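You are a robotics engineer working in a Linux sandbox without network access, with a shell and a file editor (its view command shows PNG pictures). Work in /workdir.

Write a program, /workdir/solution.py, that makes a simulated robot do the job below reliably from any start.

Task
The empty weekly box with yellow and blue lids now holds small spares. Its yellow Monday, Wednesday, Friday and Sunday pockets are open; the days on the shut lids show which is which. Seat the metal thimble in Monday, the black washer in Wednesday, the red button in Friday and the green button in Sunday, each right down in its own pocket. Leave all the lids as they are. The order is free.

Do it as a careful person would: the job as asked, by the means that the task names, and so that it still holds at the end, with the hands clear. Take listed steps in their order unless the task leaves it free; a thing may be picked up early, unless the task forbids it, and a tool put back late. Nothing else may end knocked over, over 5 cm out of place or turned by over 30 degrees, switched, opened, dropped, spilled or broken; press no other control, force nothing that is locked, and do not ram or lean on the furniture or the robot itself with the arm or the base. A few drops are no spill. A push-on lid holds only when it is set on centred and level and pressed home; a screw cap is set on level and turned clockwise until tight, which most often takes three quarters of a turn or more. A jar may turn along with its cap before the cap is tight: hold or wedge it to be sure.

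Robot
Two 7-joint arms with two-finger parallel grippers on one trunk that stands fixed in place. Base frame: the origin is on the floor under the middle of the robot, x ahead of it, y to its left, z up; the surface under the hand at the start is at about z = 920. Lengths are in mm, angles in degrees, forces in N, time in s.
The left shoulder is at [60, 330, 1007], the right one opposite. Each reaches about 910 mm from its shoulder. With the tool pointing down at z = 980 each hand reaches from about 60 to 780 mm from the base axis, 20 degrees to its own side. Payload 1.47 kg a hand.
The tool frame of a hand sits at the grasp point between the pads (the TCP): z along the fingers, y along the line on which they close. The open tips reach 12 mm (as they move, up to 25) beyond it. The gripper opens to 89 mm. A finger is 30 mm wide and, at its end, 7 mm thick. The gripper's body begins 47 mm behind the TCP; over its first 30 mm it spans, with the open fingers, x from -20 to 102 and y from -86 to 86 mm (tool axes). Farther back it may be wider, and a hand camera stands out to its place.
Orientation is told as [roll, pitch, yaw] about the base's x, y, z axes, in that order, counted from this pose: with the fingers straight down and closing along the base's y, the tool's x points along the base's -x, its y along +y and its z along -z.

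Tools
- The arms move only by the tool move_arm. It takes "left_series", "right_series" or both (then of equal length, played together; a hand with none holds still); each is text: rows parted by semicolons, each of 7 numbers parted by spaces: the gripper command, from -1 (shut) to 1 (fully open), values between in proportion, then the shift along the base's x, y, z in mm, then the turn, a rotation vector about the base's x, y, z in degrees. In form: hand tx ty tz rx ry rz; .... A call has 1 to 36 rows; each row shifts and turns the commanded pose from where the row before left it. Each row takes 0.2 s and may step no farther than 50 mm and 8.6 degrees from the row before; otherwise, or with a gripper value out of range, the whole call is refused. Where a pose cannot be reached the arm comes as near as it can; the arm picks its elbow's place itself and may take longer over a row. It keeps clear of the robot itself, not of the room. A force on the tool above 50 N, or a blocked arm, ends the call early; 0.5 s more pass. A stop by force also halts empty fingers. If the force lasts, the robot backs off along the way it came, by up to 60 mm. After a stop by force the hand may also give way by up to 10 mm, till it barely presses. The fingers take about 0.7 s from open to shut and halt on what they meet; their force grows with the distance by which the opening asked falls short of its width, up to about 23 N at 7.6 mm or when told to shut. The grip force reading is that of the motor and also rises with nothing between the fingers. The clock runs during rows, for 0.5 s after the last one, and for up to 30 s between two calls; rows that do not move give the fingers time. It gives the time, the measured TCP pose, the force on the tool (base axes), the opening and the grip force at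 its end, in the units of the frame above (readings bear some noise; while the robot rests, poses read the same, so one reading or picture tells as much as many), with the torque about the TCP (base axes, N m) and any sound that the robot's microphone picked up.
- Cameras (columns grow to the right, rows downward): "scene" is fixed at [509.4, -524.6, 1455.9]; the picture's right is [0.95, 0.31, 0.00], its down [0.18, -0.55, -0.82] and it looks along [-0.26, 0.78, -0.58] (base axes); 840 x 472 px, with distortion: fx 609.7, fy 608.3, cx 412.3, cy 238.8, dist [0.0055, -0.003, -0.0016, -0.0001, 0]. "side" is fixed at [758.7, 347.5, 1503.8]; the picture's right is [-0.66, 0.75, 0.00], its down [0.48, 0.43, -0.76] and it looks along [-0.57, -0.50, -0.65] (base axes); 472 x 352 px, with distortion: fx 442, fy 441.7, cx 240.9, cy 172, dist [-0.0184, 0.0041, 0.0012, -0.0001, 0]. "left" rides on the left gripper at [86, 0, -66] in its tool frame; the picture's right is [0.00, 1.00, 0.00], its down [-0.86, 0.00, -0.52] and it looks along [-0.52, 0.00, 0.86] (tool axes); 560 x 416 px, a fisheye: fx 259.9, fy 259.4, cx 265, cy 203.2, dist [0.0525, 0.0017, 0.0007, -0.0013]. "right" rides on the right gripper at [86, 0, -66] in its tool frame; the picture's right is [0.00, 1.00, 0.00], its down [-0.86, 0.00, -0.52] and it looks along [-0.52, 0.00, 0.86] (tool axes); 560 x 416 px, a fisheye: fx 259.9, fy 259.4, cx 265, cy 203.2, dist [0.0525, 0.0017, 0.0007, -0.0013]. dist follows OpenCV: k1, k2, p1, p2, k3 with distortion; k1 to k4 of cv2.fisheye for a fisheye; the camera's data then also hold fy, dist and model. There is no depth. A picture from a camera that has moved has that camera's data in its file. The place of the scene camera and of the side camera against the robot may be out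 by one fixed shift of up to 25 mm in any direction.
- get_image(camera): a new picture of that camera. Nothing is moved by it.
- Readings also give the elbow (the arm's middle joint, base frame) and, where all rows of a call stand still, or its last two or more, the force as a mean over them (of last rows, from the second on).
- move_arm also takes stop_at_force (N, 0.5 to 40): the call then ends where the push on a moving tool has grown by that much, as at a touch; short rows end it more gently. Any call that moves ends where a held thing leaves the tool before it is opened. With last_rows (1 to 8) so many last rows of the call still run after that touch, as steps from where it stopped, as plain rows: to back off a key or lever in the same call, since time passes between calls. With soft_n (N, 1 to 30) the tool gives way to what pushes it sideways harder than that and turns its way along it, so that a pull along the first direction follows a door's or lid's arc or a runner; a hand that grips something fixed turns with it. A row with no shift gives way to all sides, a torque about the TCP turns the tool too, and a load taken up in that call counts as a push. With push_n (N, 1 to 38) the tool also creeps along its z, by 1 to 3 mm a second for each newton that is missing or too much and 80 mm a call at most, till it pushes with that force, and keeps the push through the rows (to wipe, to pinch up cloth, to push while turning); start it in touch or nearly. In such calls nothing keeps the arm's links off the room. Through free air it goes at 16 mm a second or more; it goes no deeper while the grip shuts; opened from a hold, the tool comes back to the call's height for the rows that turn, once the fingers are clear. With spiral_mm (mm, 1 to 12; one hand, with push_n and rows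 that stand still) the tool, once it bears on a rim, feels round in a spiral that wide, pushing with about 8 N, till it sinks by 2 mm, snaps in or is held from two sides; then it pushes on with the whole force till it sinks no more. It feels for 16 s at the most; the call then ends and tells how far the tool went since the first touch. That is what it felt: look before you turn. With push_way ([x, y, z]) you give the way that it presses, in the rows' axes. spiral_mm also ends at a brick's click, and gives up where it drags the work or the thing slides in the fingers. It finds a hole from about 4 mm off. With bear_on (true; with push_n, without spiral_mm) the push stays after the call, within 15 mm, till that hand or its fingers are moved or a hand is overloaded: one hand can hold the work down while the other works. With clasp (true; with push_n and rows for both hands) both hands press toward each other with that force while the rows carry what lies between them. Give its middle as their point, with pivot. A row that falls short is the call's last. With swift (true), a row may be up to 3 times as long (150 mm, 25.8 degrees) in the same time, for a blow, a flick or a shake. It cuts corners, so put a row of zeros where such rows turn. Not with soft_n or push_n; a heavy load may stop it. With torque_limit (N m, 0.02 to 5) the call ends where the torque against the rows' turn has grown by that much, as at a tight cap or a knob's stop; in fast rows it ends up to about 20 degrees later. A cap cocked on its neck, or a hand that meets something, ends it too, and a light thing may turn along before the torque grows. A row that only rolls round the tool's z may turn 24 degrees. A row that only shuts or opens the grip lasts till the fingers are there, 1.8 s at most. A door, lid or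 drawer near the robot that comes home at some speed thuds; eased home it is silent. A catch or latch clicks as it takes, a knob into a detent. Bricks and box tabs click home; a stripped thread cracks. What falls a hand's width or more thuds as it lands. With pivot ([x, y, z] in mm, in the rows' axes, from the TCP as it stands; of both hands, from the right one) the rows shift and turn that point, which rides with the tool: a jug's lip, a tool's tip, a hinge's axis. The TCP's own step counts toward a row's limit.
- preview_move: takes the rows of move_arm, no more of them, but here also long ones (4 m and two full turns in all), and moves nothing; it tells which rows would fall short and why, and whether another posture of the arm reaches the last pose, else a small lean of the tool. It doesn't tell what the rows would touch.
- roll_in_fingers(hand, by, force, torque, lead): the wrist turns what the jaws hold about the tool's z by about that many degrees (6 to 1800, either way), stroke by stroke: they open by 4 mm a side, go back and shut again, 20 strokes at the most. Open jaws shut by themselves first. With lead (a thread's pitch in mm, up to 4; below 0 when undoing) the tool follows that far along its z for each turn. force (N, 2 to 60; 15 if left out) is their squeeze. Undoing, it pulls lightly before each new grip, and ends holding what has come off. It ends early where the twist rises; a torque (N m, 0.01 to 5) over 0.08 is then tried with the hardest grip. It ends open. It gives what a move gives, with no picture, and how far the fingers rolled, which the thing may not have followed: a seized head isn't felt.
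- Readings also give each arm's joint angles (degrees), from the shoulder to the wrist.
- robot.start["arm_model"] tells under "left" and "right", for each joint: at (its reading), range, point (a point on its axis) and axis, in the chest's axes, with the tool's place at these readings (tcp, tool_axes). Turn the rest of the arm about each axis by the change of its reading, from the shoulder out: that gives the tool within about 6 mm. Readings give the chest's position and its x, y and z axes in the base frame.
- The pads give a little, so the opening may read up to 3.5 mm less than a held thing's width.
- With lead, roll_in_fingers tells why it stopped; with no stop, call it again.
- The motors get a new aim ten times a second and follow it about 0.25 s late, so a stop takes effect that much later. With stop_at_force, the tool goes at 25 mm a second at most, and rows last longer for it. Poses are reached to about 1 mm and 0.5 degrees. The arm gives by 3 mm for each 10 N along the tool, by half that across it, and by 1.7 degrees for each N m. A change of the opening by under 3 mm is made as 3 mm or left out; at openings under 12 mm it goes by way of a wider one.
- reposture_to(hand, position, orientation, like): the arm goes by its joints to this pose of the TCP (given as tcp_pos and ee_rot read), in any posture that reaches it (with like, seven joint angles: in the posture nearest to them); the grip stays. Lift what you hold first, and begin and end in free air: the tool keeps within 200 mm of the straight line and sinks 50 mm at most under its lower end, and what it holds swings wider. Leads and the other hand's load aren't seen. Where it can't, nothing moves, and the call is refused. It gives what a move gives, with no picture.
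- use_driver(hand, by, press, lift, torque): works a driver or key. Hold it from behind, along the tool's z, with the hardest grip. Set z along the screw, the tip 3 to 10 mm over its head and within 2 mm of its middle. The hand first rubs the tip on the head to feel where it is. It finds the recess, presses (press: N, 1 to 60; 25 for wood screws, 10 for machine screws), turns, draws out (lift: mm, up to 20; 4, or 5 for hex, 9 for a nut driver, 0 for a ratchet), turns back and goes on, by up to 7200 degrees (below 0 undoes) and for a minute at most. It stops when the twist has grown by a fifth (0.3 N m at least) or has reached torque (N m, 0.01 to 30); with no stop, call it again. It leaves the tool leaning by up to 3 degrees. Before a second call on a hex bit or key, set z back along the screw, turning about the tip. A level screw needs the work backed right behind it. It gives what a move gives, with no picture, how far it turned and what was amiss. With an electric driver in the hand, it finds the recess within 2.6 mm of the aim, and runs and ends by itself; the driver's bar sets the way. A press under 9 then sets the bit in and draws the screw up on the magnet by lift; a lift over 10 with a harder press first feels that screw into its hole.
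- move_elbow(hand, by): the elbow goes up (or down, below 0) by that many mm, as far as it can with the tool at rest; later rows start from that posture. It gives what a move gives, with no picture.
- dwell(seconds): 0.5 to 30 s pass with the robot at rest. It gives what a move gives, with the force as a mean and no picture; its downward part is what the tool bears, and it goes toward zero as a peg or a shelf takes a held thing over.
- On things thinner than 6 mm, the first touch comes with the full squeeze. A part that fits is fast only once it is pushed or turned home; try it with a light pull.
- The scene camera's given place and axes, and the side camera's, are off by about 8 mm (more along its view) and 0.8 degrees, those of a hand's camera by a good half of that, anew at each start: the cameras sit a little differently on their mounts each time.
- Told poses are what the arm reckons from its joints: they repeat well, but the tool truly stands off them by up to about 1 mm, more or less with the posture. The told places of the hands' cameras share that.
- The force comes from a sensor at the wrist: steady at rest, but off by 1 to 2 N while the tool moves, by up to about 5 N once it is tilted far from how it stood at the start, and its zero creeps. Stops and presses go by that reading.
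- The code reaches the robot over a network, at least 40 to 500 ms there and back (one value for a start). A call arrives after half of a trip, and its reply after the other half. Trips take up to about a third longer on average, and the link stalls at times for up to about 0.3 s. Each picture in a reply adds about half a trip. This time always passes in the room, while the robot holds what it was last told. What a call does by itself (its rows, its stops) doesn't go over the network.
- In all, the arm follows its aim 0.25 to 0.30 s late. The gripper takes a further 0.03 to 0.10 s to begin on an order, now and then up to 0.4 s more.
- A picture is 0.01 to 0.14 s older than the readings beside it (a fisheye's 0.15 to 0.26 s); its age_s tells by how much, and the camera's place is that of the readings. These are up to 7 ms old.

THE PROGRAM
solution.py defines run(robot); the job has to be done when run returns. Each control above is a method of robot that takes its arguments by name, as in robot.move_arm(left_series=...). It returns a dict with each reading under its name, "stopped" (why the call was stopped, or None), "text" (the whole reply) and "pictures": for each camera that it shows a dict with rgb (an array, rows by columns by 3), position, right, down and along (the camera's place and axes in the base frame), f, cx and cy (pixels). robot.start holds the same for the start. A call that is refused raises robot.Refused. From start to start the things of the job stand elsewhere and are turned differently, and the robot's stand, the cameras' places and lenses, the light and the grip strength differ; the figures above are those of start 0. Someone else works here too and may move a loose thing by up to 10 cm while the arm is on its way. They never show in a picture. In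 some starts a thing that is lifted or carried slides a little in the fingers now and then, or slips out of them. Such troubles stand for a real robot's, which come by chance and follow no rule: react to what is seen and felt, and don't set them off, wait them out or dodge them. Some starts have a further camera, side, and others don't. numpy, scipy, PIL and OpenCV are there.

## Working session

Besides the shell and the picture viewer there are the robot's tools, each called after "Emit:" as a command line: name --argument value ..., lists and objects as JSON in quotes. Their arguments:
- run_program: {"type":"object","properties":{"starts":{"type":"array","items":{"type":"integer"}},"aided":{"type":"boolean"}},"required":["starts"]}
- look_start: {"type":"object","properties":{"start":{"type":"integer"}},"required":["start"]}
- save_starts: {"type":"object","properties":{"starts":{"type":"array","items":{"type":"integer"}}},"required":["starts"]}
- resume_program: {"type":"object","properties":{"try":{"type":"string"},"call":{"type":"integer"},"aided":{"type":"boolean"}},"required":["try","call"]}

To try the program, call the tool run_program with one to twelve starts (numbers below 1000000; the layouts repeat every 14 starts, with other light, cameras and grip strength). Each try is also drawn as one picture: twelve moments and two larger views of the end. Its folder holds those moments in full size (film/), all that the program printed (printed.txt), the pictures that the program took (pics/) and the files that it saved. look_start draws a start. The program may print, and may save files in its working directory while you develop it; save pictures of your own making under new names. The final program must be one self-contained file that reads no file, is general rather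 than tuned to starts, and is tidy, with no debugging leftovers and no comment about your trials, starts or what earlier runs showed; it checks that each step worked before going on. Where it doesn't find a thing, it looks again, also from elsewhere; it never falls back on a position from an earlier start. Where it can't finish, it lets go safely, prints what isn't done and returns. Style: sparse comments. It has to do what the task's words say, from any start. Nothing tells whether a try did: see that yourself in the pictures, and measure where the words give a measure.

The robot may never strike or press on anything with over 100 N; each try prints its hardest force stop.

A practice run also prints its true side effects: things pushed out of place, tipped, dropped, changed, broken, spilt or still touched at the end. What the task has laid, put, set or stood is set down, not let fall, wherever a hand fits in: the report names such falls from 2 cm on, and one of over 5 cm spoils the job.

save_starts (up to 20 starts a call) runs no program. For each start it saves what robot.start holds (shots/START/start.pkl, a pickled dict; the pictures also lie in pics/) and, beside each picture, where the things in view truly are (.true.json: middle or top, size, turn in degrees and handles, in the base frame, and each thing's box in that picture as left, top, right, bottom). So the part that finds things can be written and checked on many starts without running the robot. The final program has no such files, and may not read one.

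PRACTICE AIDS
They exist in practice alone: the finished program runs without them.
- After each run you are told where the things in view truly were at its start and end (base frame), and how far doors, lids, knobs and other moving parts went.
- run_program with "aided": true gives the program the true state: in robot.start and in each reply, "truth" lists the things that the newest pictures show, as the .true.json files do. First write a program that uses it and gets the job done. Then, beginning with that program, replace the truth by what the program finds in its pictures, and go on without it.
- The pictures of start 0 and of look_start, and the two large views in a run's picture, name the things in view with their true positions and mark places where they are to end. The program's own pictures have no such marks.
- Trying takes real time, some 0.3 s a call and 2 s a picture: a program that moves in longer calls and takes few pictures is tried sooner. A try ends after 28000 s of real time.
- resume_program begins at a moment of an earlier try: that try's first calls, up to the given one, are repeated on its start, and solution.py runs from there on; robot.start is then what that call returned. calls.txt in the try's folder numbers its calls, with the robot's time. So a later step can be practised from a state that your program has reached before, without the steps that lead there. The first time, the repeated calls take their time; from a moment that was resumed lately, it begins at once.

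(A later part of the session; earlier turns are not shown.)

Emit:
run_program --starts '[4201,4605,4807,4908,5312,2002]' --aided true

```text
start 4201: the program ran to its end; ended at 364 s after 257 calls; force stops 0; side effects: none; picture: runs/023_start4201/film.png
truly, at the start (base frame, mm): thimble middle [425.0, 266.0, 930.0], turned 46.0 degrees; monday morning cell top [469.0, 146.0, 922.0], turned -90.0 degrees; tap washer middle [356.0, 12.0, 922.0], turned 59.0 degrees; wednesday morning cell top [469.0, 82.0, 922.0], turned -90.0 degrees; red coat button middle [342.0, 171.0, 922.0], turned 39.0 degrees; friday morning cell top [469.0, 18.0, 922.0], turned -90.0 degrees; green coat button middle [396.0, -31.0, 922.0], turned 47.0 degrees; sunday morning cell top [469.0, -46.0, 922.0], turned -90.0 degrees; sunday morning lid middle [485.0, -46.0, 960.0], turned to 85.0 degrees (shut 0.0, open 85.0); monday morning lid middle [485.0, 146.0, 960.0], turned to 85.0 degrees (shut 0.0, open 85.0); bottle cork middle [380.0, -170.0, 937.0], turned -90.0 degrees; friday morning lid middle [485.0, 18.0, 960.0], turned to 85.0 degrees (shut 0.0, open 85.0); saturday morning lid middle [466.0, -14.0, 939.0], turned to -0.0 degrees (shut 0.0, open 85.0); tuesday morning lid middle [467.0, 114.0, 939.0], turned to -0.0 degrees (shut 0.0, open 85.0); sunday evening lid middle [513.0, -46.0, 939.0], turned to -0.0 degrees (shut 0.0, open 85.0); wednesday morning lid middle [485.0, 82.0, 960.0], turned to 85.0 degrees (shut 0.0, open 85.0)
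truly, at the end (base frame, mm): thimble middle [469.0, 143.0, 932.0], turned 31.0 degrees; monday morning cell top [469.0, 146.0, 922.0], turned -90.0 degrees; tap washer middle [467.0, 83.0, 924.0], turned 121.0 degrees; wednesday morning cell top [469.0, 82.0, 922.0], turned -90.0 degrees; red coat button middle [473.0, 16.0, 924.0], turned 155.0 degrees; friday morning cell top [469.0, 18.0, 922.0], turned -90.0 degrees; green coat button middle [464.0, -48.0, 924.0], turned 135.0 degrees; sunday morning cell top [469.0, -46.0, 922.0], turned -90.0 degrees; bottle cork middle [380.0, -170.0, 937.0], turned -90.0 degrees; monday morning lid middle [485.0, 146.0, 960.0], turned to 85.0 degrees (shut 0.0, open 85.0); walnut middle [598.0, 288.0, 939.0], turned -72.0 degrees; tuesday morning lid middle [467.0, 114.0, 939.0], turned to -0.0 degrees (shut 0.0, open 85.0); sour cherry middle [612.0, -401.0, 934.0], turned 139.0 degrees; walnut middle [612.0, 331.0, 939.0], turned -144.0 degrees; monday evening lid middle [514.0, 146.0, 939.0], turned to -0.0 degrees (shut 0.0, open 85.0); sour cherry middle [614.0, -427.0, 934.0], turned -119.0 degrees
truly, parts that move: sunday morning lid turns from 0 (shut) to 85 (open) degrees: 85 at the start, 85 to 85 on the way, 85 at the end; monday morning lid turns from 0 (shut) to 85 (open) degrees: 85 at the start, 85 to 85 on the way, 85 at the end; friday morning lid turns from 0 (shut) to 85 (open) degrees: 85 at the start, 85 to 85 on the way, 85 at the end; saturday morning lid turns from 0 (shut) to 85 (open) degrees: -0 at the start, -0 to -0 on the way, -0 at the end; tuesday morning lid turns from 0 (shut) to 85 (open) degrees: -0 at the start, -0 to -0 on the way, -0 at the end; sunday evening lid turns from 0 (shut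) to 85 (open) degrees: -0 at the start, -0 to -0 on the way, -0 at the end; wednesday morning lid turns from 0 (shut) to 85 (open) degrees: 85 at the start, 85 to 85 on the way, 85 at the end; monday evening lid turns from 0 (shut) to 85 (open) degrees: -0 at the start, -0 to -0 on the way, -0 at the end
thimble: it is no longer where it was seen
thimble: it slipped out of the fingers
black washer: dropped on purpose
red button: dropped on purpose
green button: dropped on purpose
All four things are seated.

start 4605: the program ran to its end; ended at 275 s after 228 calls; force stops 0; side effects: none; picture: runs/023_start4605/film.png
truly, at the start (base frame, mm): thimble middle [447.0, 24.0, 930.0], turned -38.0 degrees; monday morning cell top [569.0, 46.0, 922.0], turned -90.0 degrees; tap washer middle [509.0, -72.0, 922.0], turned -101.0 degrees; wednesday morning cell top [569.0, -18.0, 922.0], turned -90.0 degrees; red coat button middle [457.0, -36.0, 922.0], turned -18.0 degrees; friday morning cell top [569.0, -82.0, 922.0], turned -90.0 degrees; green coat button middle [577.0, -203.0, 922.0], turned -52.0 degrees; sunday morning cell top [569.0, -146.0, 922.0], turned -90.0 degrees; bottle cork middle [480.0, -270.0, 937.0], turned -90.0 degrees; monday morning lid middle [585.0, 46.0, 960.0], turned to 85.0 degrees (shut 0.0, open 85.0); tuesday morning lid middle [567.0, 14.0, 939.0], turned to -0.0 degrees (shut 0.0, open 85.0); wednesday morning lid middle [585.0, -18.0, 960.0], turned to 85.0 degrees (shut 0.0, open 85.0); monday evening lid middle [614.0, 46.0, 939.0], turned to -0.0 degrees (shut 0.0, open 85.0); thursday morning lid middle [566.0, -50.0, 939.0], turned to -0.0 degrees (shut 0.0, open 85.0); sunday morning lid middle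 [585.0, -146.0, 960.0], turned to 85.0 degrees (shut 0.0, open 85.0); tuesday evening lid middle [614.0, 14.0, 939.0], turned to -0.0 degrees (shut 0.0, open 85.0)
truly, at the end (base frame, mm): thimble middle [572.0, 50.0, 932.0], turned -39.0 degrees; monday morning cell top [569.0, 46.0, 922.0], turned -90.0 degrees; tap washer middle [568.0, -18.0, 924.0], turned -73.0 degrees; wednesday morning cell top [569.0, -18.0, 922.0], turned -90.0 degrees; red coat button middle [574.0, -83.0, 924.0], turned -160.0 degrees; friday morning cell top [569.0, -82.0, 922.0], turned -90.0 degrees; green coat button middle [567.0, -147.0, 924.0], turned -91.0 degrees; sunday morning cell top [569.0, -146.0, 922.0], turned -90.0 degrees; bottle cork middle [480.0, -270.0, 937.0], turned -90.0 degrees; kitchen scale tare button middle [474.0, 595.0, 939.0], slid to -0.0 (shut 0.0, open 2.0); sunday morning lid middle [585.0, -146.0, 960.0], turned to 85.0 degrees (shut 0.0, open 85.0); saturday morning lid middle [566.0, -114.0, 939.0], turned to -0.0 degrees (shut 0.0, open 85.0); kitchen scale middle [560.0, 650.0, 929.0], turned -90.0 degrees; brass pestle middle [672.0, -288.0, 936.0], turned 179.0 degrees; sunday evening lid middle [613.0, -146.0, 939.0], turned to -0.0 degrees (shut 0.0, open 85.0)
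truly, parts that move: monday morning lid turns from 0 (shut) to 85 (open) degrees: 85 at the start, 85 to 85 on the way, 85 at the end; tuesday morning lid turns from 0 (shut) to 85 (open) degrees: -0 at the start, -0 to -0 on the way, -0 at the end; wednesday morning lid turns from 0 (shut) to 85 (open) degrees: 85 at the start, 85 to 85 on the way, 85 at the end; monday evening lid turns from 0 (shut) to 85 (open) degrees: -0 at the start, -0 to -0 on the way, -0 at the end; thursday morning lid turns from 0 (shut) to 85 (open) degrees: -0 at the start, -0 to -0 on the way, -0 at the end; sunday morning lid turns from 0 (shut) to 85 (open) degrees: 85 at the start, 85 to 85 on the way, 85 at the end; tuesday evening lid turns from 0 (shut) to 85 (open) degrees: -0 at the start, -0 to -0 on the way, -0 at the end; friday morning lid turns from 0 (shut) to 85 (open) degrees: 85 at the start, 85 to 85 on the way, 85 at the end
black washer: dropped on purpose
red button: dropped on purpose
green button: dropped on purpose
All four things are seated.

start 4807: the program ran to its end; ended at 344 s after 297 calls; force stops 0; side effects: none; picture: runs/023_start4807/film.png
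truly, at the start (base frame, mm): thimble middle [571.0, 131.0, 930.0], turned 142.0 degrees; monday morning cell top [519.0, 46.0, 922.0], turned -90.0 degrees; tap washer middle [470.0, -78.0, 922.0], turned -113.0 degrees; wednesday morning cell top [519.0, -18.0, 922.0], turned -90.0 degrees; red coat button middle [408.0, 32.0, 922.0], turned -80.0 degrees; friday morning cell top [519.0, -82.0, 922.0], turned -90.0 degrees; green coat button middle [535.0, -193.0, 922.0], turned -85.0 degrees; sunday morning cell top [519.0, -146.0, 922.0], turned -90.0 degrees; bottle cork middle [430.0, -270.0, 937.0], turned -90.0 degrees; monday morning lid middle [535.0, 46.0, 960.0], turned to 85.0 degrees (shut 0.0, open 85.0); sunday morning lid middle [535.0, -146.0, 960.0], turned to 85.0 degrees (shut 0.0, open 85.0); saturday morning lid middle [516.0, -114.0, 939.0], turned to -0.0 degrees (shut 0.0, open 85.0); friday morning lid middle [535.0, -82.0, 960.0], turned to 85.0 degrees (shut 0.0, open 85.0); tuesday morning lid middle [517.0, 14.0, 939.0], turned to -0.0 degrees (shut 0.0, open 85.0); wednesday morning lid middle [535.0, -18.0, 960.0], turned to 85.0 degrees (shut 0.0, open 85.0); monday evening lid middle [564.0, 46.0, 939.0], turned to -0.0 degrees (shut 0.0, open 85.0)
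truly, at the end (base frame, mm): thimble middle [515.0, 49.0, 932.0], turned 132.0 degrees; monday morning cell top [519.0, 46.0, 922.0], turned -90.0 degrees; tap washer middle [520.0, -18.0, 924.0], turned -62.0 degrees; wednesday morning cell top [519.0, -18.0, 922.0], turned -90.0 degrees; red coat button middle [519.0, -82.0, 924.0], turned -99.0 degrees; friday morning cell top [519.0, -82.0, 922.0], turned -90.0 degrees; green coat button middle [519.0, -144.0, 924.0], turned -104.0 degrees; sunday morning cell top [519.0, -146.0, 922.0], turned -90.0 degrees; bottle cork middle [430.0, -270.0, 937.0], turned -90.0 degrees; sunday morning lid middle [535.0, -146.0, 960.0], turned to 85.0 degrees (shut 0.0, open 85.0); brass pestle middle [622.0, -288.0, 936.0], turned 179.0 degrees; saturday morning lid middle [516.0, -114.0, 939.0], turned to -0.0 degrees (shut 0.0, open 85.0); kitchen scale middle [510.0, 650.0, 929.0], turned -90.0 degrees; sunday evening lid middle [563.0, -146.0, 939.0], turned to -0.0 degrees (shut 0.0, open 85.0); chilled lamb cube middle [651.0, 400.0, 937.0], turned 180.0 degrees; friday morning lid middle [535.0, -82.0, 960.0], turned to 85.0 degrees (shut 0.0, open 85.0)
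truly, parts that move: monday morning lid turns from 0 (shut) to 85 (open) degrees: 85 at the start, 85 to 85 on the way, 85 at the end; sunday morning lid turns from 0 (shut) to 85 (open) degrees: 85 at the start, 85 to 85 on the way, 85 at the end; saturday morning lid turns from 0 (shut) to 85 (open) degrees: -0 at the start, -0 to -0 on the way, -0 at the end; friday morning lid turns from 0 (shut) to 85 (open) degrees: 85 at the start, 85 to 85 on the way, 85 at the end; tuesday morning lid turns from 0 (shut) to 85 (open) degrees: -0 at the start, -0 to -0 on the way, -0 at the end; wednesday morning lid turns from 0 (shut) to 85 (open) degrees: 85 at the start, 85 to 85 on the way, 85 at the end; monday evening lid turns from 0 (shut) to 85 (open) degrees: -0 at the start, -0 to -0 on the way, -0 at the end; tuesday evening lid turns from 0 (shut) to 85 (open) degrees: -0 at the start, -0 to -0 on the way, -0 at the end
black washer: dropped on purpose
red button: dropped on purpose
green button: the grip did not sit right
green button: dropped on purpose
green button: it slipped out of the fingers
All four things are seated.

start 4908: the program ran to its end; ended at 248 s after 174 calls; force stops 0; side effects: none; picture: runs/023_start4908/film.png
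truly, at the start (base frame, mm): thimble middle [380.0, 230.0, 930.0], turned -4.0 degrees; monday morning cell top [469.0, 96.0, 922.0], turned -90.0 degrees; tap washer middle [330.0, -44.0, 922.0], turned -168.0 degrees; wednesday morning cell top [469.0, 32.0, 922.0], turned -90.0 degrees; red coat button middle [335.0, 48.0, 922.0], turned 39.0 degrees; friday morning cell top [469.0, -32.0, 922.0], turned -90.0 degrees; green coat button middle [415.0, -105.0, 922.0], turned -117.0 degrees; sunday morning cell top [469.0, -96.0, 922.0], turned -90.0 degrees; sunday morning lid middle [485.0, -96.0, 960.0], turned to 85.0 degrees (shut 0.0, open 85.0); friday morning lid middle [485.0, -32.0, 960.0], turned to 85.0 degrees (shut 0.0, open 85.0); saturday morning lid middle [466.0, -64.0, 939.0], turned to -0.0 degrees (shut 0.0, open 85.0); bottle cork middle [380.0, -220.0, 937.0], turned -90.0 degrees; thursday morning lid middle [467.0, 0.0, 939.0], turned to -0.0 degrees (shut 0.0, open 85.0); sunday evening lid middle [513.0, -96.0, 939.0], turned to -0.0 degrees (shut 0.0, open 85.0); wednesday morning lid middle [485.0, 32.0, 960.0], turned to 85.0 degrees (shut 0.0, open 85.0); saturday evening lid middle [513.0, -64.0, 939.0], turned to -0.0 degrees (shut 0.0, open 85.0)
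truly, at the end (base frame, mm): thimble middle [468.0, 95.0, 932.0], turned -6.0 degrees; monday morning cell top [469.0, 96.0, 922.0], turned -90.0 degrees; tap washer middle [469.0, 32.0, 924.0], turned 42.0 degrees; wednesday morning cell top [469.0, 32.0, 922.0], turned -90.0 degrees; red coat button middle [467.0, -31.0, 924.0], turned 144.0 degrees; friday morning cell top [469.0, -32.0, 922.0], turned -90.0 degrees; green coat button middle [469.0, -94.0, 924.0], turned -68.0 degrees; sunday morning cell top [469.0, -96.0, 922.0], turned -90.0 degrees; bottle cork middle [380.0, -220.0, 937.0], turned -90.0 degrees; chilled lamb cube middle [601.0, 450.0, 937.0], turned 180.0 degrees; brass pestle middle [572.0, -238.0, 936.0], turned 179.0 degrees; sour cherry middle [612.0, -451.0, 934.0], turned 139.0 degrees; sunday morning lid middle [485.0, -96.0, 960.0], turned to 85.0 degrees (shut 0.0, open 85.0); monday morning lid middle [485.0, 96.0, 960.0], turned to 85.0 degrees (shut 0.0, open 85.0); walnut middle [612.0, 281.0, 939.0], turned -144.0 degrees; walnut middle [598.0, 238.0, 939.0], turned -72.0 degrees
truly, parts that move: sunday morning lid turns from 0 (shut) to 85 (open) degrees: 85 at the start, 85 to 85 on the way, 85 at the end; friday morning lid turns from 0 (shut) to 85 (open) degrees: 85 at the start, 85 to 85 on the way, 85 at the end; saturday morning lid turns from 0 (shut) to 85 (open) degrees: -0 at the start, -0 to -0 on the way, -0 at the end; thursday morning lid turns from 0 (shut) to 85 (open) degrees: -0 at the start, -0 to -0 on the way, -0 at the end; sunday evening lid turns from 0 (shut) to 85 (open) degrees: -0 at the start, -0 to -0 on the way, -0 at the end; wednesday morning lid turns from 0 (shut) to 85 (open) degrees: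 85 at the start, 85 to 85 on the way, 85 at the end; saturday evening lid turns from 0 (shut) to 85 (open) degrees: -0 at the start, -0 to -0 on the way, -0 at the end; monday morning lid turns from 0 (shut) to 85 (open) degrees: 85 at the start, 85 to 85 on the way, 85 at the end
black washer: dropped on purpose
red button: dropped on purpose
green button: dropped on purpose
All four things are seated.

start 5312: the program ran to its end; ended at 407 s after 352 calls; force stops 0; side effects: none; picture: runs/023_start5312/film.png
truly, at the start (base frame, mm): thimble middle [380.0, 189.0, 930.0], turned -86.0 degrees; monday morning cell top [519.0, 96.0, 922.0], turned -90.0 degrees; tap washer middle [466.0, 23.0, 922.0], turned 58.0 degrees; wednesday morning cell top [519.0, 32.0, 922.0], turned -90.0 degrees; red coat button middle [452.0, 104.0, 922.0], turned -28.0 degrees; friday morning cell top [519.0, -32.0, 922.0], turned -90.0 degrees; green coat button middle [409.0, -146.0, 922.0], turned 136.0 degrees; sunday morning cell top [519.0, -96.0, 922.0], turned -90.0 degrees; bottle cork middle [430.0, -220.0, 937.0], turned -90.0 degrees; sunday morning lid middle [535.0, -96.0, 960.0], turned to 85.0 degrees (shut 0.0, open 85.0); saturday morning lid middle [516.0, -64.0, 939.0], turned to -0.0 degrees (shut 0.0, open 85.0); friday morning lid middle [535.0, -32.0, 960.0], turned to 85.0 degrees (shut 0.0, open 85.0); thursday morning lid middle [517.0, 0.0, 939.0], turned to -0.0 degrees (shut 0.0, open 85.0); sunday evening lid middle [563.0, -96.0, 939.0], turned to -0.0 degrees (shut 0.0, open 85.0); saturday evening lid middle [563.0, -64.0, 939.0], turned to -0.0 degrees (shut 0.0, open 85.0); monday morning lid middle [535.0,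 96.0, 960.0], turned to 85.0 degrees (shut 0.0, open 85.0)
truly, at the end (base frame, mm): thimble middle [520.0, 97.0, 932.0], turned -82.0 degrees; monday morning cell top [519.0, 96.0, 922.0], turned -90.0 degrees; tap washer middle [519.0, 31.0, 924.0], turned 99.0 degrees; wednesday morning cell top [519.0, 32.0, 922.0], turned -90.0 degrees; red coat button middle [519.0, -31.0, 924.0], turned 145.0 degrees; friday morning cell top [519.0, -32.0, 922.0], turned -90.0 degrees; green coat button middle [518.0, -97.0, 924.0], turned 99.0 degrees; sunday morning cell top [519.0, -96.0, 922.0], turned -90.0 degrees; bottle cork middle [430.0, -220.0, 937.0], turned -90.0 degrees; kitchen scale tare button middle [424.0, 645.0, 939.0], slid to -0.0 (shut 0.0, open 2.0); brass pestle middle [622.0, -238.0, 936.0], turned 179.0 degrees; monday morning lid middle [535.0, 96.0, 960.0], turned to 85.0 degrees (shut 0.0, open 85.0); sunday morning lid middle [535.0, -96.0, 960.0], turned to 85.0 degrees (shut 0.0, open 85.0); chilled lamb cube middle [651.0, 450.0, 937.0], turned 180.0 degrees; sour cherry middle [662.0, -451.0, 934.0], turned 139.0 degrees; walnut middle [662.0, 281.0, 939.0], turned -144.0 degrees
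truly, parts that move: sunday morning lid turns from 0 (shut) to 85 (open) degrees: 85 at the start, 85 to 85 on the way, 85 at the end; saturday morning lid turns from 0 (shut) to 85 (open) degrees: -0 at the start, -0 to -0 on the way, -0 at the end; friday morning lid turns from 0 (shut) to 85 (open) degrees: 85 at the start, 85 to 85 on the way, 85 at the end; thursday morning lid turns from 0 (shut) to 85 (open) degrees: -0 at the start, -0 to -0 on the way, -0 at the end; sunday evening lid turns from 0 (shut) to 85 (open) degrees: -0 at the start, -0 to -0 on the way, -0 at the end; saturday evening lid turns from 0 (shut) to 85 (open) degrees: -0 at the start, -0 to -0 on the way, -0 at the end; monday morning lid turns from 0 (shut) to 85 (open) degrees: 85 at the start, 85 to 85 on the way, 85 at the end; tuesday morning lid turns from 0 (shut) to 85 (open) degrees: -0 at the start, -0 to -0 on the way, -0 at the end
black washer: dropped on purpose
red button: dropped on purpose
green button: it is no longer where it was seen
green button: dropped on purpose
green button: it slipped out of the fingers
All four things are seated.

start 2002: the program ran to its end; ended at 408 s after 295 calls; force stops 0; side effects: none; picture: runs/023_start2002/film.png
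truly, at the start (base frame, mm): thimble middle [462.0, 157.0, 930.0], turned 177.0 degrees; monday morning cell top [469.0, 96.0, 922.0], turned -90.0 degrees; tap washer middle [376.0, -70.0, 922.0], turned -59.0 degrees; wednesday morning cell top [469.0, 32.0, 922.0], turned -90.0 degrees; red coat button middle [371.0, 14.0, 922.0], turned -44.0 degrees; friday morning cell top [469.0, -32.0, 922.0], turned -90.0 degrees; green coat button middle [358.0, -125.0, 922.0], turned -71.0 degrees; sunday morning cell top [469.0, -96.0, 922.0], turned -90.0 degrees; sunday morning lid middle [485.0, -96.0, 960.0], turned to 85.0 degrees (shut 0.0, open 85.0); bottle cork middle [380.0, -220.0, 937.0], turned -90.0 degrees; monday morning lid middle [485.0, 96.0, 960.0], turned to 85.0 degrees (shut 0.0, open 85.0); friday morning lid middle [485.0, -32.0, 960.0], turned to 85.0 degrees (shut 0.0, open 85.0); saturday morning lid middle [466.0, -64.0, 939.0], turned to -0.0 degrees (shut 0.0, open 85.0); wednesday morning lid middle [485.0, 32.0, 960.0], turned to 85.0 degrees (shut 0.0, open 85.0); tuesday morning lid middle [467.0, 64.0, 939.0], turned to -0.0 degrees (shut 0.0, open 85.0); sunday evening lid middle [513.0, -96.0, 939.0], turned to -0.0 degrees (shut 0.0, open 85.0)
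truly, at the end (base frame, mm): thimble middle [466.0, 95.0, 932.0], turned 172.0 degrees; monday morning cell top [468.0, 96.0, 922.0], turned -90.0 degrees; tap washer middle [468.0, 32.0, 924.0], turned -116.0 degrees; wednesday morning cell top [469.0, 32.0, 922.0], turned -90.0 degrees; red coat button middle [467.0, -32.0, 924.0], turned 140.0 degrees; friday morning cell top [469.0, -32.0, 922.0], turned -90.0 degrees; green coat button middle [469.0, -95.0, 924.0], turned -101.0 degrees; sunday morning cell top [469.0, -96.0, 922.0], turned -90.0 degrees; bottle cork middle [380.0, -220.0, 937.0], turned -90.0 degrees; kitchen scale tare button middle [374.0, 645.0, 939.0], slid to -0.0 (shut 0.0, open 2.0); chilled lamb cube middle [601.0, 450.0, 937.0], turned 180.0 degrees; brass pestle middle [572.0, -238.0, 936.0], turned 179.0 degrees; sour cherry middle [612.0, -451.0, 934.0], turned 139.0 degrees; monday morning lid middle [485.0, 96.0, 960.0], turned to 85.0 degrees (shut 0.0, open 85.0); walnut middle [612.0, 281.0, 939.0], turned -144.0 degrees; sunday morning lid middle [485.0, -96.0, 960.0], turned to 85.0 degrees (shut 0.0, open 85.0)
truly, parts that move: sunday morning lid turns from 0 (shut) to 85 (open) degrees: 85 at the start, 85 to 85 on the way, 85 at the end; monday morning lid turns from 0 (shut) to 85 (open) degrees: 85 at the start, 85 to 85 on the way, 85 at the end; friday morning lid turns from 0 (shut) to 85 (open) degrees: 85 at the start, 85 to 85 on the way, 85 at the end; saturday morning lid turns from 0 (shut) to 85 (open) degrees: -0 at the start, -0 to -0 on the way, -0 at the end; wednesday morning lid turns from 0 (shut) to 85 (open) degrees: 85 at the start, 85 to 85 on the way, 85 at the end; tuesday morning lid turns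 from 0 (shut) to 85 (open) degrees: -0 at the start, -0 to -0 on the way, -0 at the end; sunday evening lid turns from 0 (shut) to 85 (open) degrees: -0 at the start, -0 to -0 on the way, -0 at the end; monday evening lid turns from 0 (shut) to 85 (open) degrees: -0 at the start, -0 to -0 on the way, -0 at the end
thimble: it slipped out of the fingers
thimble: it slipped out of the fingers
black washer: dropped on purpose
red button: dropped on purpose
green button: dropped on purpose
All four things are seated.
```

```bash
cd /workdir/runs && for d in 023*; do echo == $d; grep -h "DROP\|STATE\|dislodge\|leans\|SETBACK" $d/out.txt | grep -v "dropped on purpose" | sed 's/array//; s/, .yaw.*tilt./ tilt/' | cut -c1-175; done
```

```text
== 023_start2002
SETBACK <run_path>.Setback: it slipped out of the fingers
STATE thimble False [(([-70.3,  95.2,   9.8]) tilt, 0, [920.0, 941.0])] pic 10
SETBACK <run_path>.Setback: it slipped out of the fingers
STATE thimble True [(([-22.9,  94.7,  11.6]) tilt, 0, [922.0, 943.0])] pic 17
DROP black washer cross at [-43.   31.7]
STATE black washer False [(([-51.1,  30.4,  10.8]) tilt, 91, [916.0, 946.0])] pic 23
look_into_pocket dislodge r 206.0 [ 483.3   32.1 1020. ] err [-0.5 -0.1 -0.1] yaw 0.3 F [-0.6  0.5 -0.6] w 88.9 gf 0.0 
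    leans_outside True
move dislodge r 208.4 [ 464.5   31.8 1019.9] err [-0.1 -0.4 -0.1] yaw 0.2 F [-0.3  0.4 -0.4] w 4.0 gf 0.1 
lower dislodge r 215.8 [464.7  32.  963.8] err [ 0.1 -0.3 -0.1] yaw None F [-0.2  0.3 -0.5] w 4.0 gf 0.0 
dislodge seat r 219.9 [419.6  31.8 963.6] err [-0.5 -0.2 -0.3] yaw 0.2 F [-0.5  0.3 -0.7] w 4.0 gf 0.0 
dislodge seat r 221.6 [ 414.4   32.5 1018.3] err [-0.4  0.6 -0.4] yaw None F [-0.1  0.4 -0.8] w 4.0 gf 0.0 
STATE black washer False [] pic 48
STATE black washer True [(([-21.3,  31.6,   2.9]) tilt, 180, [922.0, 926.0])] pic 54
DROP red button cross at [-47.1 -32. ]
STATE red button False [(([-82.6, -25.8,   1.4]) tilt, 180, [920.0, 924.0])] pic 60
STATE red button True [(([-21.6, -32.8,   3.7]) tilt, 180, [922.0, 926.0])] pic 66
DROP green button cross at [-42.7 -97.3]
STATE green button False [(([-70.7, -97.4,   1.3]) tilt, 180, [920.0, 924.0])] pic 72
STATE green button True [(([-20.3, -95. ,   3.3]) tilt, 180, [922.0, 926.0])] pic 78
== 023_start4201
SETBACK <run_path>.Setback: it is no longer where it was seen
SETBACK <run_path>.Setback: it slipped out of the fingers
STATE thimble False [(([-81.5, 168.5,   9.1]) tilt, 0, [920.0, 941.0])] pic 12
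STATE thimble True [(([-21.4,  92. ,  11.2]) tilt, 0, [922.0, 943.0])] pic 18
DROP black washer cross at [-35.8  30.7]
STATE black washer True [(([-23.3,  32.1,   2.9]) tilt, 180, [922.0, 926.0])] pic 23
DROP red button cross at [-35.5 -34. ]
STATE red button False [(([-34.3, -34.8,  13. ]) tilt, 66, [917.0, 950.0])] pic 29
look_into_pocket dislodge r 212.5 [ 485.2   19.4 1020.6] err [-0.   0.2 -0.3] yaw -0.0 F [-0.1 -0.5  0.4] w 88.9 gf 0.1 
    leans_outside False
move dislodge r 214.5 [ 418.9   19.9 1021.3] err [-0.3  0.3  0.6] yaw -0.2 F [-0.2 -0.8  0. ] w 3.8 gf 0.1 
lower dislodge r 221.9 [419.   19.7 964.6] err [ 0.1  0.2 -0.1] yaw None F [-0.3 -0.3  0.1] w 3.8 gf 0.1 
dislodge seat r 226.1 [463.7  20.  965. ] err [0.  0.6 0.3] yaw -0.2 F [-0.5 -0.1  0.3] w 3.8 gf 0.0 
dislodge seat r 227.8 [ 458.9   19.8 1019.6] err [ 0.2  0.1 -0.2] yaw None F [-0.6 -0.3  0.2] w 3.8 gf 0.0 
STATE red button True [(([-16.3, -35.5,   3.1]) tilt, 180, [922.0, 926.0])] pic 44
DROP green button cross at [-47.1 -97.3]
STATE green button False [(([-44.8, -97.4,  11.4]) tilt, 73, [914.0, 949.0])] pic 50
look_into_pocket dislodge l 303.1 [ 485.8  -46.8 1020.5] err [ 0.5 -0.   0.1] yaw -0.0 F [-0.2 -0.2 -0.2] w 88.9 gf 0.0 
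    leans_outside True
move dislodge l 305.5 [ 465.1  -45.1 1019.9] err [ 0.3  0.3 -0.6] yaw 0.1 F [-0.4 -0.2 -0.4] w 4.5 gf 0.1 
lower dislodge l 312.9 [465.4 -45.1 964. ] err [ 0.5  0.1 -0.3] yaw None F [-0.6 -0.4 -0.4] w 4.5 gf 0.1 
dislodge seat l 317.0 [419.8 -45.1 963.5] err [-0.5  0.4 -0.7] yaw 0.1 F [-0.4 -0.3 -0.4] w 4.5 gf 0.0 
dislodge seat l 318.7 [ 414.7  -45.2 1019.3] err [-0.3  0.1  0.5] yaw None F [-0.3 -0.5  0.1] w 4.5 gf 0.0 
STATE green button False [(([-62.1, -96.3,   1.6]) tilt, 180, [920.0, 924.0])] pic 65
STATE green button True [(([-25.9, -98.5,   3.2]) tilt, 180, [922.0, 926.0])] pic 71
== 023_start4605
STATE thimble True [(([-19.1,  98.8,  11.4]) tilt, 0, [922.0, 943.0])] pic 10
DROP black washer cross at [-44.   30.8]
STATE black washer False [(([-55. ,  24.6,   1.3]) tilt, 0, [920.0, 924.0])] pic 20
STATE black washer True [(([-23.3,  31.2,   3. ]) tilt, 0, [922.0, 926.0])] pic 26
DROP red button cross at [-35.4 -33.8]
STATE red button True [(([-17.3, -33.6,   3.4]) tilt, 180, [922.0, 926.0])] pic 31
DROP green button cross at [-43.  -96.8]
STATE green button False [(([-48.3, -94.6,  11.3]) tilt, 66, [917.0, 946.0])] pic 37
look_into_pocket dislodge r 224.7 [ 586.6 -145.9 1020. ] err [ 0.2 -0.4 -0.6] yaw 0.3 F [-0.1  0.1  0.3] w 88.8 gf 0.1 
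    leans_outside True
move dislodge r 226.7 [ 565.1 -145.3 1020.4] err [-0.4  0.3  0.1] yaw 0.3 F [-0.4  0.2  0.4] w 3.5 gf 0.1 
lower dislodge r 233.7 [ 565.7 -145.9  963.5] err [ 0.1 -0.3 -0.9] yaw None F [0.  0.2 0. ] w 3.5 gf 0.0 
dislodge seat r 237.6 [ 520.6 -145.   964. ] err [-0.4  0.8  0. ] yaw 0.3 F [0.  0.4 0.3] w 3.5 gf 0.0 
dislodge seat r 239.1 [ 515.3 -146.1 1019.1] err [-0.5 -0.7  0.1] yaw None F [-0.4  0.2  0.1] w 3.5 gf 0.1 
STATE green button False [(([-66. , -96.1,   1.3]) tilt, 180, [920.0, 924.0])] pic 56
STATE green button True [(([-24.3, -96.9,   3.4]) tilt, 180, [922.0, 926.0])] pic 62
== 023_start4807
STATE thimble True [(([-25.6, 100.4,  11.5]) tilt, 0, [922.0, 943.0])] pic 10
DROP black washer cross at [-37.2  32.3]
STATE black washer True [(([-20.3,  33.6,   3.5]) tilt, 180, [922.0, 926.0])] pic 15
DROP red button cross at [-47.8 -32. ]
STATE red button False [(([-45.5, -35.9,  11.6]) tilt, 72, [917.0, 947.0])] pic 25
look_into_pocket dislodge r 193.1 [ 535.6  -82.9 1020.2] err [-0.1 -0.4 -0.2] yaw 0.1 F [0.5 0.1 0.4] w 88.7 gf 0.2 
    leans_outside True
move dislodge r 194.3 [ 515.2  -82.3 1020.5] err [-0.5  0.1  0.2] yaw 0.0 F [0.6 0.4 0.5] w 3.2 gf 0.0 
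lower dislodge r 202.2 [515.6 -82.4 964.1] err [-0.1 -0.  -0.1] yaw None F [0.4 0.4 0.5] w 3.2 gf 0.1 
dislodge seat r 206.0 [470.3 -82.9 964.3] err [-0.9 -0.5  0.1] yaw 0.0 F [0.4 0.1 0.3] w 3.2 gf 0.0 
dislodge seat r 207.4 [ 465.4  -82.8 1018.9] err [-0.4 -0.1 -0.3] yaw None F [0.5 0.3 0.2] w 3.2 gf 0.1 
STATE red button False [(([-63.2, -36.3,   1.5]) tilt, 180, [920.0, 924.0])] pic 53
STATE red button True [(([-21.9, -31.3,   3.6]) tilt, 180, [922.0, 926.0])] pic 59
SETBACK <run_path>.Setback: the grip did not sit right
STATE green button False [(([ -72.2, -133.7,    1.3]) tilt, 0, [920.0, 924.0])] pic 64
DROP green button cross at [-47.1 -94.9]
STATE green button False [(([ -65.5, -103.3,    1.7]) tilt, 180, [920.0, 924.0])] pic 70
SETBACK <run_path>.Setback: it slipped out of the fingers
STATE green button False [(([-83.7, -94.1,   1.5]) tilt, 180, [920.0, 924.0])] pic 76
STATE green button True [(([-22.2, -93.3,   3.4]) tilt, 180, [922.0, 926.0])] pic 82
== 023_start4908
STATE thimble True [(([-22.5,  94.1,  11.1]) tilt, 0, [922.0, 943.0])] pic 10
DROP black washer cross at [-40.3  31. ]
STATE black washer False [] pic 16
STATE black washer True [(([-21.6,  30.8,   3.1]) tilt, 180, [922.0, 926.0])] pic 22
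DROP red button cross at [-38.1 -32. ]
STATE red button False [(([-68. , -34.1,   1.1]) tilt, 180, [920.0, 924.0])] pic 28
STATE red button True [(([-23.6, -32. ,   2.9]) tilt, 180, [922.0, 926.0])] pic 34
DROP green button cross at [-34.6 -96.5]
STATE green button True [(([-21.6, -94.7,   2.8]) tilt, 180, [922.0, 926.0])] pic 39
== 023_start5312
STATE thimble True [(([-19.5,  97.9,  12. ]) tilt, 0, [922.0, 943.0])] pic 10
DROP black washer cross at [-45.5  32.8]
STATE black washer False [(([-44.6,  34.8,  10.7]) tilt, 75, [918.0, 944.0])] pic 16
look_into_pocket dislodge r 134.9 [ 534.8   32.6 1020.2] err [-0.3  1.  -0.1] yaw 0.0 F [-0.3  0.1  0.1] w 88.9 gf 0.0 
    leans_outside True
move dislodge r 136.6 [ 514.2   30.8 1020.3] err [-0.5 -0.5  0.1] yaw -0.1 F [-0.1  0.1  0. ] w 3.2 gf 0.0 
lower dislodge r 143.7 [514.6  31.3 964.4] err [0.  0.1 0.3] yaw None F [-0.1  0.2  0.1] w 3.2 gf 0.2 
dislodge seat r 147.5 [469.8  31.  964.2] err [-0.4 -0.4 -0.1] yaw -0.1 F [0.  0.2 0. ] w 3.2 gf 0.1 
dislodge seat r 148.9 [ 464.8   31.6 1019.1] err [-0.2  0.4 -0.1] yaw None F [-0.3  0.2 -0.1] w 3.2 gf 0.1 
STATE black washer False [(([-61.3,  36.7,   1.7]) tilt, 180, [920.0, 924.0])] pic 40
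STATE black washer True [(([-20.7,  31.9,   3.8]) tilt, 180, [922.0, 926.0])] pic 46
DROP red button cross at [-41.4 -32. ]
STATE red button False [(([-44.3, -29.4,  11.8]) tilt, 79, [920.0, 945.0])] pic 52
look_into_pocket dislodge l 244.5 [ 536.7  -33.3 1020.6] err [ 0.1 -0.   0.5] yaw 0.3 F [0.2 0.1 0.1] w 88.9 gf 0.1 
    leans_outside True
move dislodge l 245.7 [ 514.   -32.3 1020.3] err [-0.8  0.3 -0. ] yaw 0.3 F [0.2 0.  0. ] w 3.6 gf 0.0 
lower dislodge l 252.5 [515.3 -32.4 964.3] err [0.3 0.1 0.4] yaw None F [ 0.  -0.1  0.1] w 3.6 gf 0.0 
dislodge seat l 256.4 [469.9 -32.9 963.9] err [-0.4 -0.1 -0.2] yaw 0.3 F [ 0.1 -0.1  0. ] w 3.6 gf 0.1 
dislodge seat l 257.8 [ 465.4  -31.8 1018.6] err [ 0.3  1.1 -0.4] yaw None F [ 0.1 -0.1  0.1] w 3.6 gf 0.1 
STATE red button False [(([-59.9, -26.3,   1.8]) tilt, 180, [920.0, 924.0])] pic 67
STATE red button True [(([-21. , -30. ,   3.8]) tilt, 180, [922.0, 926.0])] pic 73
SETBACK <run_path>.Setback: it is no longer where it was seen
DROP green button cross at [-42.5 -95.4]
STATE green button False [(([-86.9, -97.6,   2.1]) tilt, 180, [920.0, 924.0])] pic 86
SETBACK <run_path>.Setback: it slipped out of the fingers
STATE green button False [(([-78.7, -95.8,   1.1]) tilt, 180, [920.0, 924.0])] pic 92
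STATE green button True [(([-21.5, -95.6,   3.9]) tilt, 180, [922.0, 926.0])] pic 98
```

```bash
cd /workdir/runs && grep -n -B22 -A8 "did not sit right" 023_start4807/out.txt | cut -c1-210; echo; grep -n -B14 -A4 "slipped out" 023_start2002/out.txt | cut -c1-200
```

```text
372-    find_thing ('green button', (array([ 535.2, -193.6,  920.3]), 1.0, None))
373-hover_over seat r 240.3 [ 534.9 -194.2 1020.8] err [-0.3 -0.6  0.5] yaw 0.2 F [0.7 0.4 0.1] w 38.0 gf 0.0 
374-  PIC 61 hover_over/look
375-    fit_box [540.7 -49.3 920.4   0.2]
376-    find_box [540.7 -49.3 920.4   0.2]
377-    find_thing ('green button', (array([ 536. , -192.8,  920.4]), 1.0, None))
378-    grips [[-89.76234312214493, 6.0], [-89.76234312214493, 9.0], [-74.76234312214493, 6.0], [-104.76234312214493, 6.0]]
379-move approach r 244.0 [ 536.9 -186.7 1020.4] err [1.  0.1 0. ] yaw -89.8 F [0.7 0.2 0.4] w 38.0 gf 0.1 
380-move approach r 246.9 [ 536.9 -186.3  975.7] err [1.  0.5 0.3] yaw -89.8 F [0.5 0.3 0. ] w 38.0 gf 0.0 
381-  PIC 62 fetch/approach
382-    find_thing ('black washer', None)
383-    find_thing ('red button', None)
384-    find_thing ('green button', (array([ 535.1, -193.4,  920.4]), 1.0, None))
385-    find_thing ('black washer', None)
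386-    find_thing ('red button', None)
387-    find_thing ('green button', (array([ 535.9, -192.7,  920.4]), 1.0, None))
388-    way_is_clear True
389-move take r 249.2 [ 535.6 -186.1  950.4] err [-0.3  0.7 -0.1] yaw -89.8 F [0.7 0.2 0.5] w 38.0 gf 0.0 
390-lower take r 251.4 [ 535.8 -186.3  944.7] err [0.  0.2 8.2] yaw None F [0.4 0.7 0.8] w 38.0 gf 0.1 STOP stopped in row 8 (right hand): the force on the tool changed by as muc
391-    calibrate (4, (array([ 2.2,  4. , -4. , -0.4, -0. ,  0. ]), array([540.7, -50.5, 920.6,   0.1])))
392-move take r 252.5 [ 535.8 -186.4  944.7] err [ 0.  -0.1 -0.1] yaw -89.8 F [0.6 0.5 0.6] w 38.0 gf 0.1 
393-grip take r 253.7 [ 536.  -186.4  945.3] err [ 0.2 -0.   0.5] yaw None F [1.2 0.4 2.3] w 23.2 gf 0.3 
394:SETBACK <run_path>.Setback: the grip did not sit right
395-grip back_off r 254.9 [ 536.1 -186.3  944.3] err [ 0.2  0.1 -0.7] yaw None F [0.1 0.5 1. ] w 38.0 gf 0.0 
396-rise back_off r 256.6 [ 536.2 -186.  1019.7] err [ 0.2  0.3 -0.3] yaw None F [0.6 0.8 0.1] w 38.0 gf 0.0 
397-look_into_pocket <genexpr> r 260.0 [ 556.6 -145.9 1021. ] err [ 0.5 -0.6  0.4] yaw 0.2 F [ 0.9  0.1 -0.1] w 88.4 gf 0.0 
398-  PIC 63 is_seated/look
399-    fit_box [541.4 -50.9 920.7  -0. ]
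400-    find_box [541.4 -50.9 920.7  -0. ]
401-    in_pocket ('green button', np.False_)
402-look_into_pocket <genexpr> r 261.4 [ 536.9 -147.1 1020.8] err [ 0.5 -0.2  0.1] yaw -0.0 F [0.3 0.2 0.4] w 88.4 gf 0.1 

41-    find_thing ('red button', None)
42-    find_thing ('green button', None)
43-    way_is_clear True
44-move take l 29.3 [454.6 156.4 950.2] err [0.1 0.5 0.4] yaw -0.6 F [-0.1  0.4  0. ] w 38.5 gf 0.0 
45-lower take l 31.8 [454.7 155.9 944.2] err [ 0.1 -0.3  8.4] yaw None F [0.2 0.3 0.5] w 38.5 gf 0.1 STOP stopped in row 8 (left hand): the force on the tool changed by as much
46-    calibrate (4, (array([-0.8, -1.6,  3.2,  0.1,  0.2, -0.9]), array([488.7,  -0.6, 920.1,  -0.8])))
47-move take l 33.2 [454.6 155.9 952.2] err [-0.1  0.  -0.4] yaw -0.6 F [-0.3  0.2  0.2] w 38.5 gf 0.1 
48-grip take l 34.9 [454.7 155.7 952.1] err [ 0.1 -0.2 -0.3] yaw None F [0.1 0.2 0.1] w 16.5 gf 17.4 
49-carry _c l 36.2 [454.8 155.4 966.5] err [ 0.3 -0.5  0.6] yaw -0.6 F [ 0.1  0.3 -0.1] w 16.5 gf 17.3 
50-carry _c l 37.9 [404.7 156.6 965.9] err [ 0.4  0.1 -0. ] yaw -0.6 F [-0.1 -0.1  0.4] w 16.5 gf 17.5 
51-carry _c l 39.8 [403.7  95.6 965.9] err [ 0.1  0.  -0. ] yaw -0.6 F [0.1 0.5 0. ] w 16.5 gf 18.0 
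52-  PIC 8 seat/put_in
53-    still_there True
54-carry _c l 41.6 [403.3  95.9 983.1] err [-0.3  0.3  1.2] yaw -0.6 F [-0.3  0.2  0.4] w 10.8 gf 0.1 STOP stopped in row 2 (left hand): the held thing left the tool; the comman
55:SETBACK <run_path>.Setback: it slipped out of the fingers
56-grip back_off l 43.4 [403.1  95.9 982.6] err [-0.2  0.  -0.5] yaw None F [ 0.1  0.2 -0.1] w 38.5 gf 0.1 
57-rise back_off l 44.9 [ 403.4   95.7 1020.1] err [ 0.2 -0.2  0.1] yaw None F [ 0.3  0.3 -0.1] w 38.5 gf 0.0 
58-look_into_pocket <genexpr> l 46.9 [ 503.8   94.2 1019.9] err [ 0.2 -0.2 -0.2] yaw -0.6 F [0.1 0.1 0.1] w 88.9 gf 0.1 
59-  PIC 9 is_seated/look
--
99-    find_thing ('green button', None)
100-    way_is_clear True
101-move take l 67.4 [408.3  -4.4 949.7] err [ 0.2  0.1 -0.6] yaw -0.6 F [-0.2 -0.1  0.4] w 38.5 gf 0.1 
102-lower take l 70.2 [408.5  -4.5 944.4] err [ 0.3 -0.   8.1] yaw None F [ 0.  -0.2  1. ] w 38.5 gf 0.0 STOP stopped in row 10 (left hand): the force on the tool changed by as muc
103-    calibrate (4, (array([-0.8, -1.5,  3.1,  0.1,  0.2, -0.9]), array([488.6,  -0.6, 920.3,  -0.8])))
104-move take l 71.6 [408.5  -4.5 946.9] err [ 0.   0.  -0.4] yaw -0.6 F [ 0.1  0.3 -0.1] w 38.5 gf 0.1 
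105-grip take l 73.3 [408.5  -4.4 947.4] err [0.  0.1 0.3] yaw None F [-0.3  0.3  0.1] w 18.0 gf 18.5 
106-carry _c l 74.6 [407.1  -4.3 960.4] err [-1.   0.2 -0.2] yaw -0.6 F [-0.3  0.2  0. ] w 18.0 gf 18.5 
107-carry _c l 75.9 [404.3  -4.4 960.3] err [ 0.1  0.1 -0.3] yaw -0.6 F [-0.1  0.4  0. ] w 18.0 gf 18.1 
108-carry _c l 78.2 [405.1  95.8 960.4] err [-0.2 -0.1 -0.2] yaw -0.6 F [0.  0.3 0.3] w 18.0 gf 18.2 
109-  PIC 16 seat/put_in
110-    still_there True
111-carry _c l 80.1 [405.   95.6 976.6] err [-0.3 -0.3 -0. ] yaw -0.6 F [ 0.  -0.1  0.2] w 18.0 gf 18.0 
112-carry _c l 82.0 [463.1  95.1 976.8] err [ 0.8 -0.2  0.2] yaw -0.6 F [0.3 0.2 0.2] w 12.8 gf 0.1 STOP stopped in row 4 (left hand): the held thing left the tool; the comman
113:SETBACK <run_path>.Setback: it slipped out of the fingers
114-grip back_off l 83.7 [463.   95.1 976.8] err [-0.1  0.   0. ] yaw None F [0.3 0.4 0.2] w 37.6 gf 0.1 
115-rise back_off l 85.2 [ 463.1   95.  1019.9] err [ 0.1 -0.1 -0.1] yaw None F [0.1 0.3 0.2] w 37.6 gf 0.1 
116-look_into_pocket <genexpr> l 87.0 [ 505.    95.2 1019.6] err [-0.3  0.4 -0.7] yaw -0.6 F [0.2 0.4 0.1] w 88.9 gf 0.2 
117-  PIC 17 is_seated/look
```

```bash
cd /workdir/runs && grep -n -B7 "SETBACK" 015_start4807/out.txt | cut -c1-190 | tail -22; for r in 016 017 018 019 020 021 022; do for d in ${r}*; do echo $d $(grep -h SETBACK $d/out.txt | grep -v purpose | sed 's/.*Setback: //' | tr '\n' ';'); done; done; grep -h "^grip take" 01[6-9]*/out.txt 02*/out.txt | awk '{for(i=1;i<=NF;i++) if($i=="w") print $(i+1), $(i+3), $(i-1)}' | sort -n | awk '{printf "%s/%s/%s  ", $1,$2,$3} END{print ""}'
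```

```text
212-    fit_box [540.4 -51.9 920.4   0.1]
213-    find_box [540.4 -51.9 920.4   0.1]
214-    find_thing ('black washer', None)
215:SETBACK <run_path>.NotFound: it was not found
--
281-    find_thing ('green button', (array([ 535.5, -194.7,  920.5]), 1.0, None))
282-    way_is_clear True
283-move take r 168.1 [ 536.  -188.8  950.7] err [ 0.5 -0.3  0.1] yaw -89.8 F [0.3 0.4 0.4] w 37.7 gf 0.0 
284-lower take r 170.5 [ 536.  -188.9  944.3] err [ 0.2 -0.2  7.7] yaw None F [0.5 0.2 0.9] w 37.7 gf 0.1 STOP stopped in row 9 (right hand): the force on the tool changed by as muc
285-    calibrate (4, (array([ 0.8,  4.2, -3.9, -0.6,  0.1,  0. ]), array([539.8, -52.5, 920.2,  -0.1])))
286-move take r 171.6 [ 535.8 -188.9  945.6] err [-0.2  0.   0.3] yaw -89.8 F [0.3 0.5 0.4] w 37.7 gf 0.2 
287-grip take r 172.8 [ 536.6 -188.3  947.8] err [0.7 0.6 2.3] yaw None F [1.2 0.  4.7] w 23.2 gf 26.1 
288:SETBACK <run_path>.Setback: the grip did not sit right
--
411-    find_box [543.9 -49.7 920.4   1. ]
412-    find_thing ('black washer', (array([653.1,  89. , 920.4]), 0.71, None))
413-sightings hover_over l 249.2 [ 560.3  170.9 1100.2] err [ 0.5  0.3 -0.2] yaw 1.0 F [-0.5  0.3  0. ] w 88.7 gf 0.2 
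414-  PIC 68 sightings/look
415-    fit_box [544.2 -51.5 920.4   0.9]
416-    find_box [544.2 -51.5 920.4   0.9]
417-    find_thing ('black washer', None)
418:SETBACK <run_path>.NotFound: it was not found
016_start5312
017_start4201 SETBACK <run_path>.NotFound: it was not found;there is no room for the fingers round it;there is no room for the fingers round it;there is no room for the fingers round it;there is no room for the fingers round it;there is no room for the fingers round it;there is no room for the fingers round it;SETBACK <run_path>.NotFound: it was not found;
017_start4605 SETBACK <run_path>.NotFound: it was not found;SETBACK <run_path>.NotFound: it was not found;SETBACK <run_path>.NotFound: it was not found;SETBACK <run_path>.NotFound: it was not found;
017_start4807 it is no longer where it was seen;SETBACK <run_path>.NotFound: it was not found;SETBACK <run_path>.NotFound: it was not found;the grip did not sit right;SETBACK <run_path>.NotFound: it was not found;SETBACK <run_path>.NotFound: it was not found;
017_start4908 SETBACK <run_path>.NotFound: it was not found;SETBACK <run_path>.NotFound: it was not found;SETBACK <run_path>.NotFound: it was not found;SETBACK <run_path>.NotFound: it was not found;
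017_start5312 it is no longer where it was seen;it is no longer where it was seen;it is no longer where it was seen;it is no longer where it was seen;SETBACK <run_path>.NotFound: it was not found;SETBACK <run_path>.NotFound: it was not found;it is no longer where it was seen;the grip did not sit right;it is no longer where it was seen;it is no longer where it was seen;it is no longer where it was seen;the grip did not sit right;SETBACK <run_path>.NotFound: it was not found;SETBACK <run_path>.NotFound: it was not found;
018_start4807
019_start4807
020_start4807
021_start2002
021_start4201
021_start4302
021_start4504
021_start4908
021_start5110
022_start4302
022_start4504
022_start4908
022_start5110
16.3/16.7/]  16.3/17.2/-0.2]  16.3/17.2/]  16.3/17.6/0.3]  16.3/18.2/-0.1]  16.3/18.3/-0.3]  16.3/19.4/]  16.3/19.6/-0.2]  16.3/19.7/]  16.3/19.9/-0.1]  16.4/15.8/0.1]  16.4/16.1/-0.1]  16.4/16.1/-0.1]  16.4/16.2/-0.2]  16.4/19.1/]  16.4/19.4/]  16.5/16.9/-0.2]  16.5/17.4/-0.4]  16.5/17.4/0.1]  16.5/18.2/0.2]  16.5/18.4/0.1]  16.6/17.4/-0.3]  16.6/17.8/-0.1]  16.6/20.6/]  16.6/21.1/]  16.6/21.6/-0.1]  16.6/5.9/-0.1]  16.6/6.3/]  16.6/6.7/-0.1]  17.8/18.4/-0.1]  18.0/18.5/0.1]  18.9/17.7/-0.3]  21.5/11.1/2.7]  21.6/12.9/2.5]  21.6/7.7/2.1]  21.6/8.8/0.4]  21.6/9.4/2.3]  21.6/9.5/1.7]  21.7/10.1/-0.1]  21.7/8.9/1.5]  21.7/9.4/]  22.0/0.1/3.6]  22.0/11.0/0.7]  22.0/12.0/2.6]  22.0/12.8/0.1]  22.0/6.8/0.1]  22.0/7.4/2.4]  22.0/8.0/2.4]  22.0/8.4/2.3]  22.0/8.7/2.7]  22.0/8.8/-0.2]  22.1/8.6/2.6]  23.2/0.3/2.3]  23.8/21.6/-0.1]  23.8/21.6/]  23.9/17.5/0.5]  24.1/17.2/2.4]  24.1/17.5/2.6]  24.1/18.0/2.2]  24.1/19.3/2.8]  24.1/19.7/0.3]  24.1/2.3/]  24.1/2.6/2.3]  24.1/20.0/2.8]  24.3/16.8/3.2]  24.3/17.1/2.7]  24.3/17.4/0.3]  24.3/17.4/2.8]  24.3/17.6/2.7]  24.3/17.7/]  24.3/17.9/0.4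]  24.3/17.9/0.8]  24.3/17.9/]  24.3/18.0/0.9]  24.3/18.3/2.8]  24.3/4.8/1.1]  24.4/16.9/1.7]  24.4/17.3/0.5]  24.4/17.4/2.6]  24.4/17.5/2.1]  24.4/17.7/2.5]  24.4/17.7/2.8]  24.4/17.9/2.2]  24.4/18.1/0.4]  24.5/16.8/0.1]  24.5/17.0/2.6]  24.5/17.5/2.6]  24.5/17.6/-0.2]  24.5/2.9/2.5]  24.5/20.0/]  24.5/20.3/]  24.5/20.6/0.2]  24.5/20.9/2.7]  24.5/20.9/2.8]  24.5/3.0/2.5]  24.5/3.4/0.4]  24.5/3.6/]  24.5/4.0/0.1]  24.5/4.9/]  24.8/17.7/0.1]  24.9/17.2/2.1]  24.9/18.4/0.7]  grep: 016_start5312/out.txt: No such file or directory
grep: 018_start4807/out.txt: No such file or directory
grep: 019_start4807/out.txt: No such file or directory
grep: 020_start4807/out.txt: No such file or directory
```

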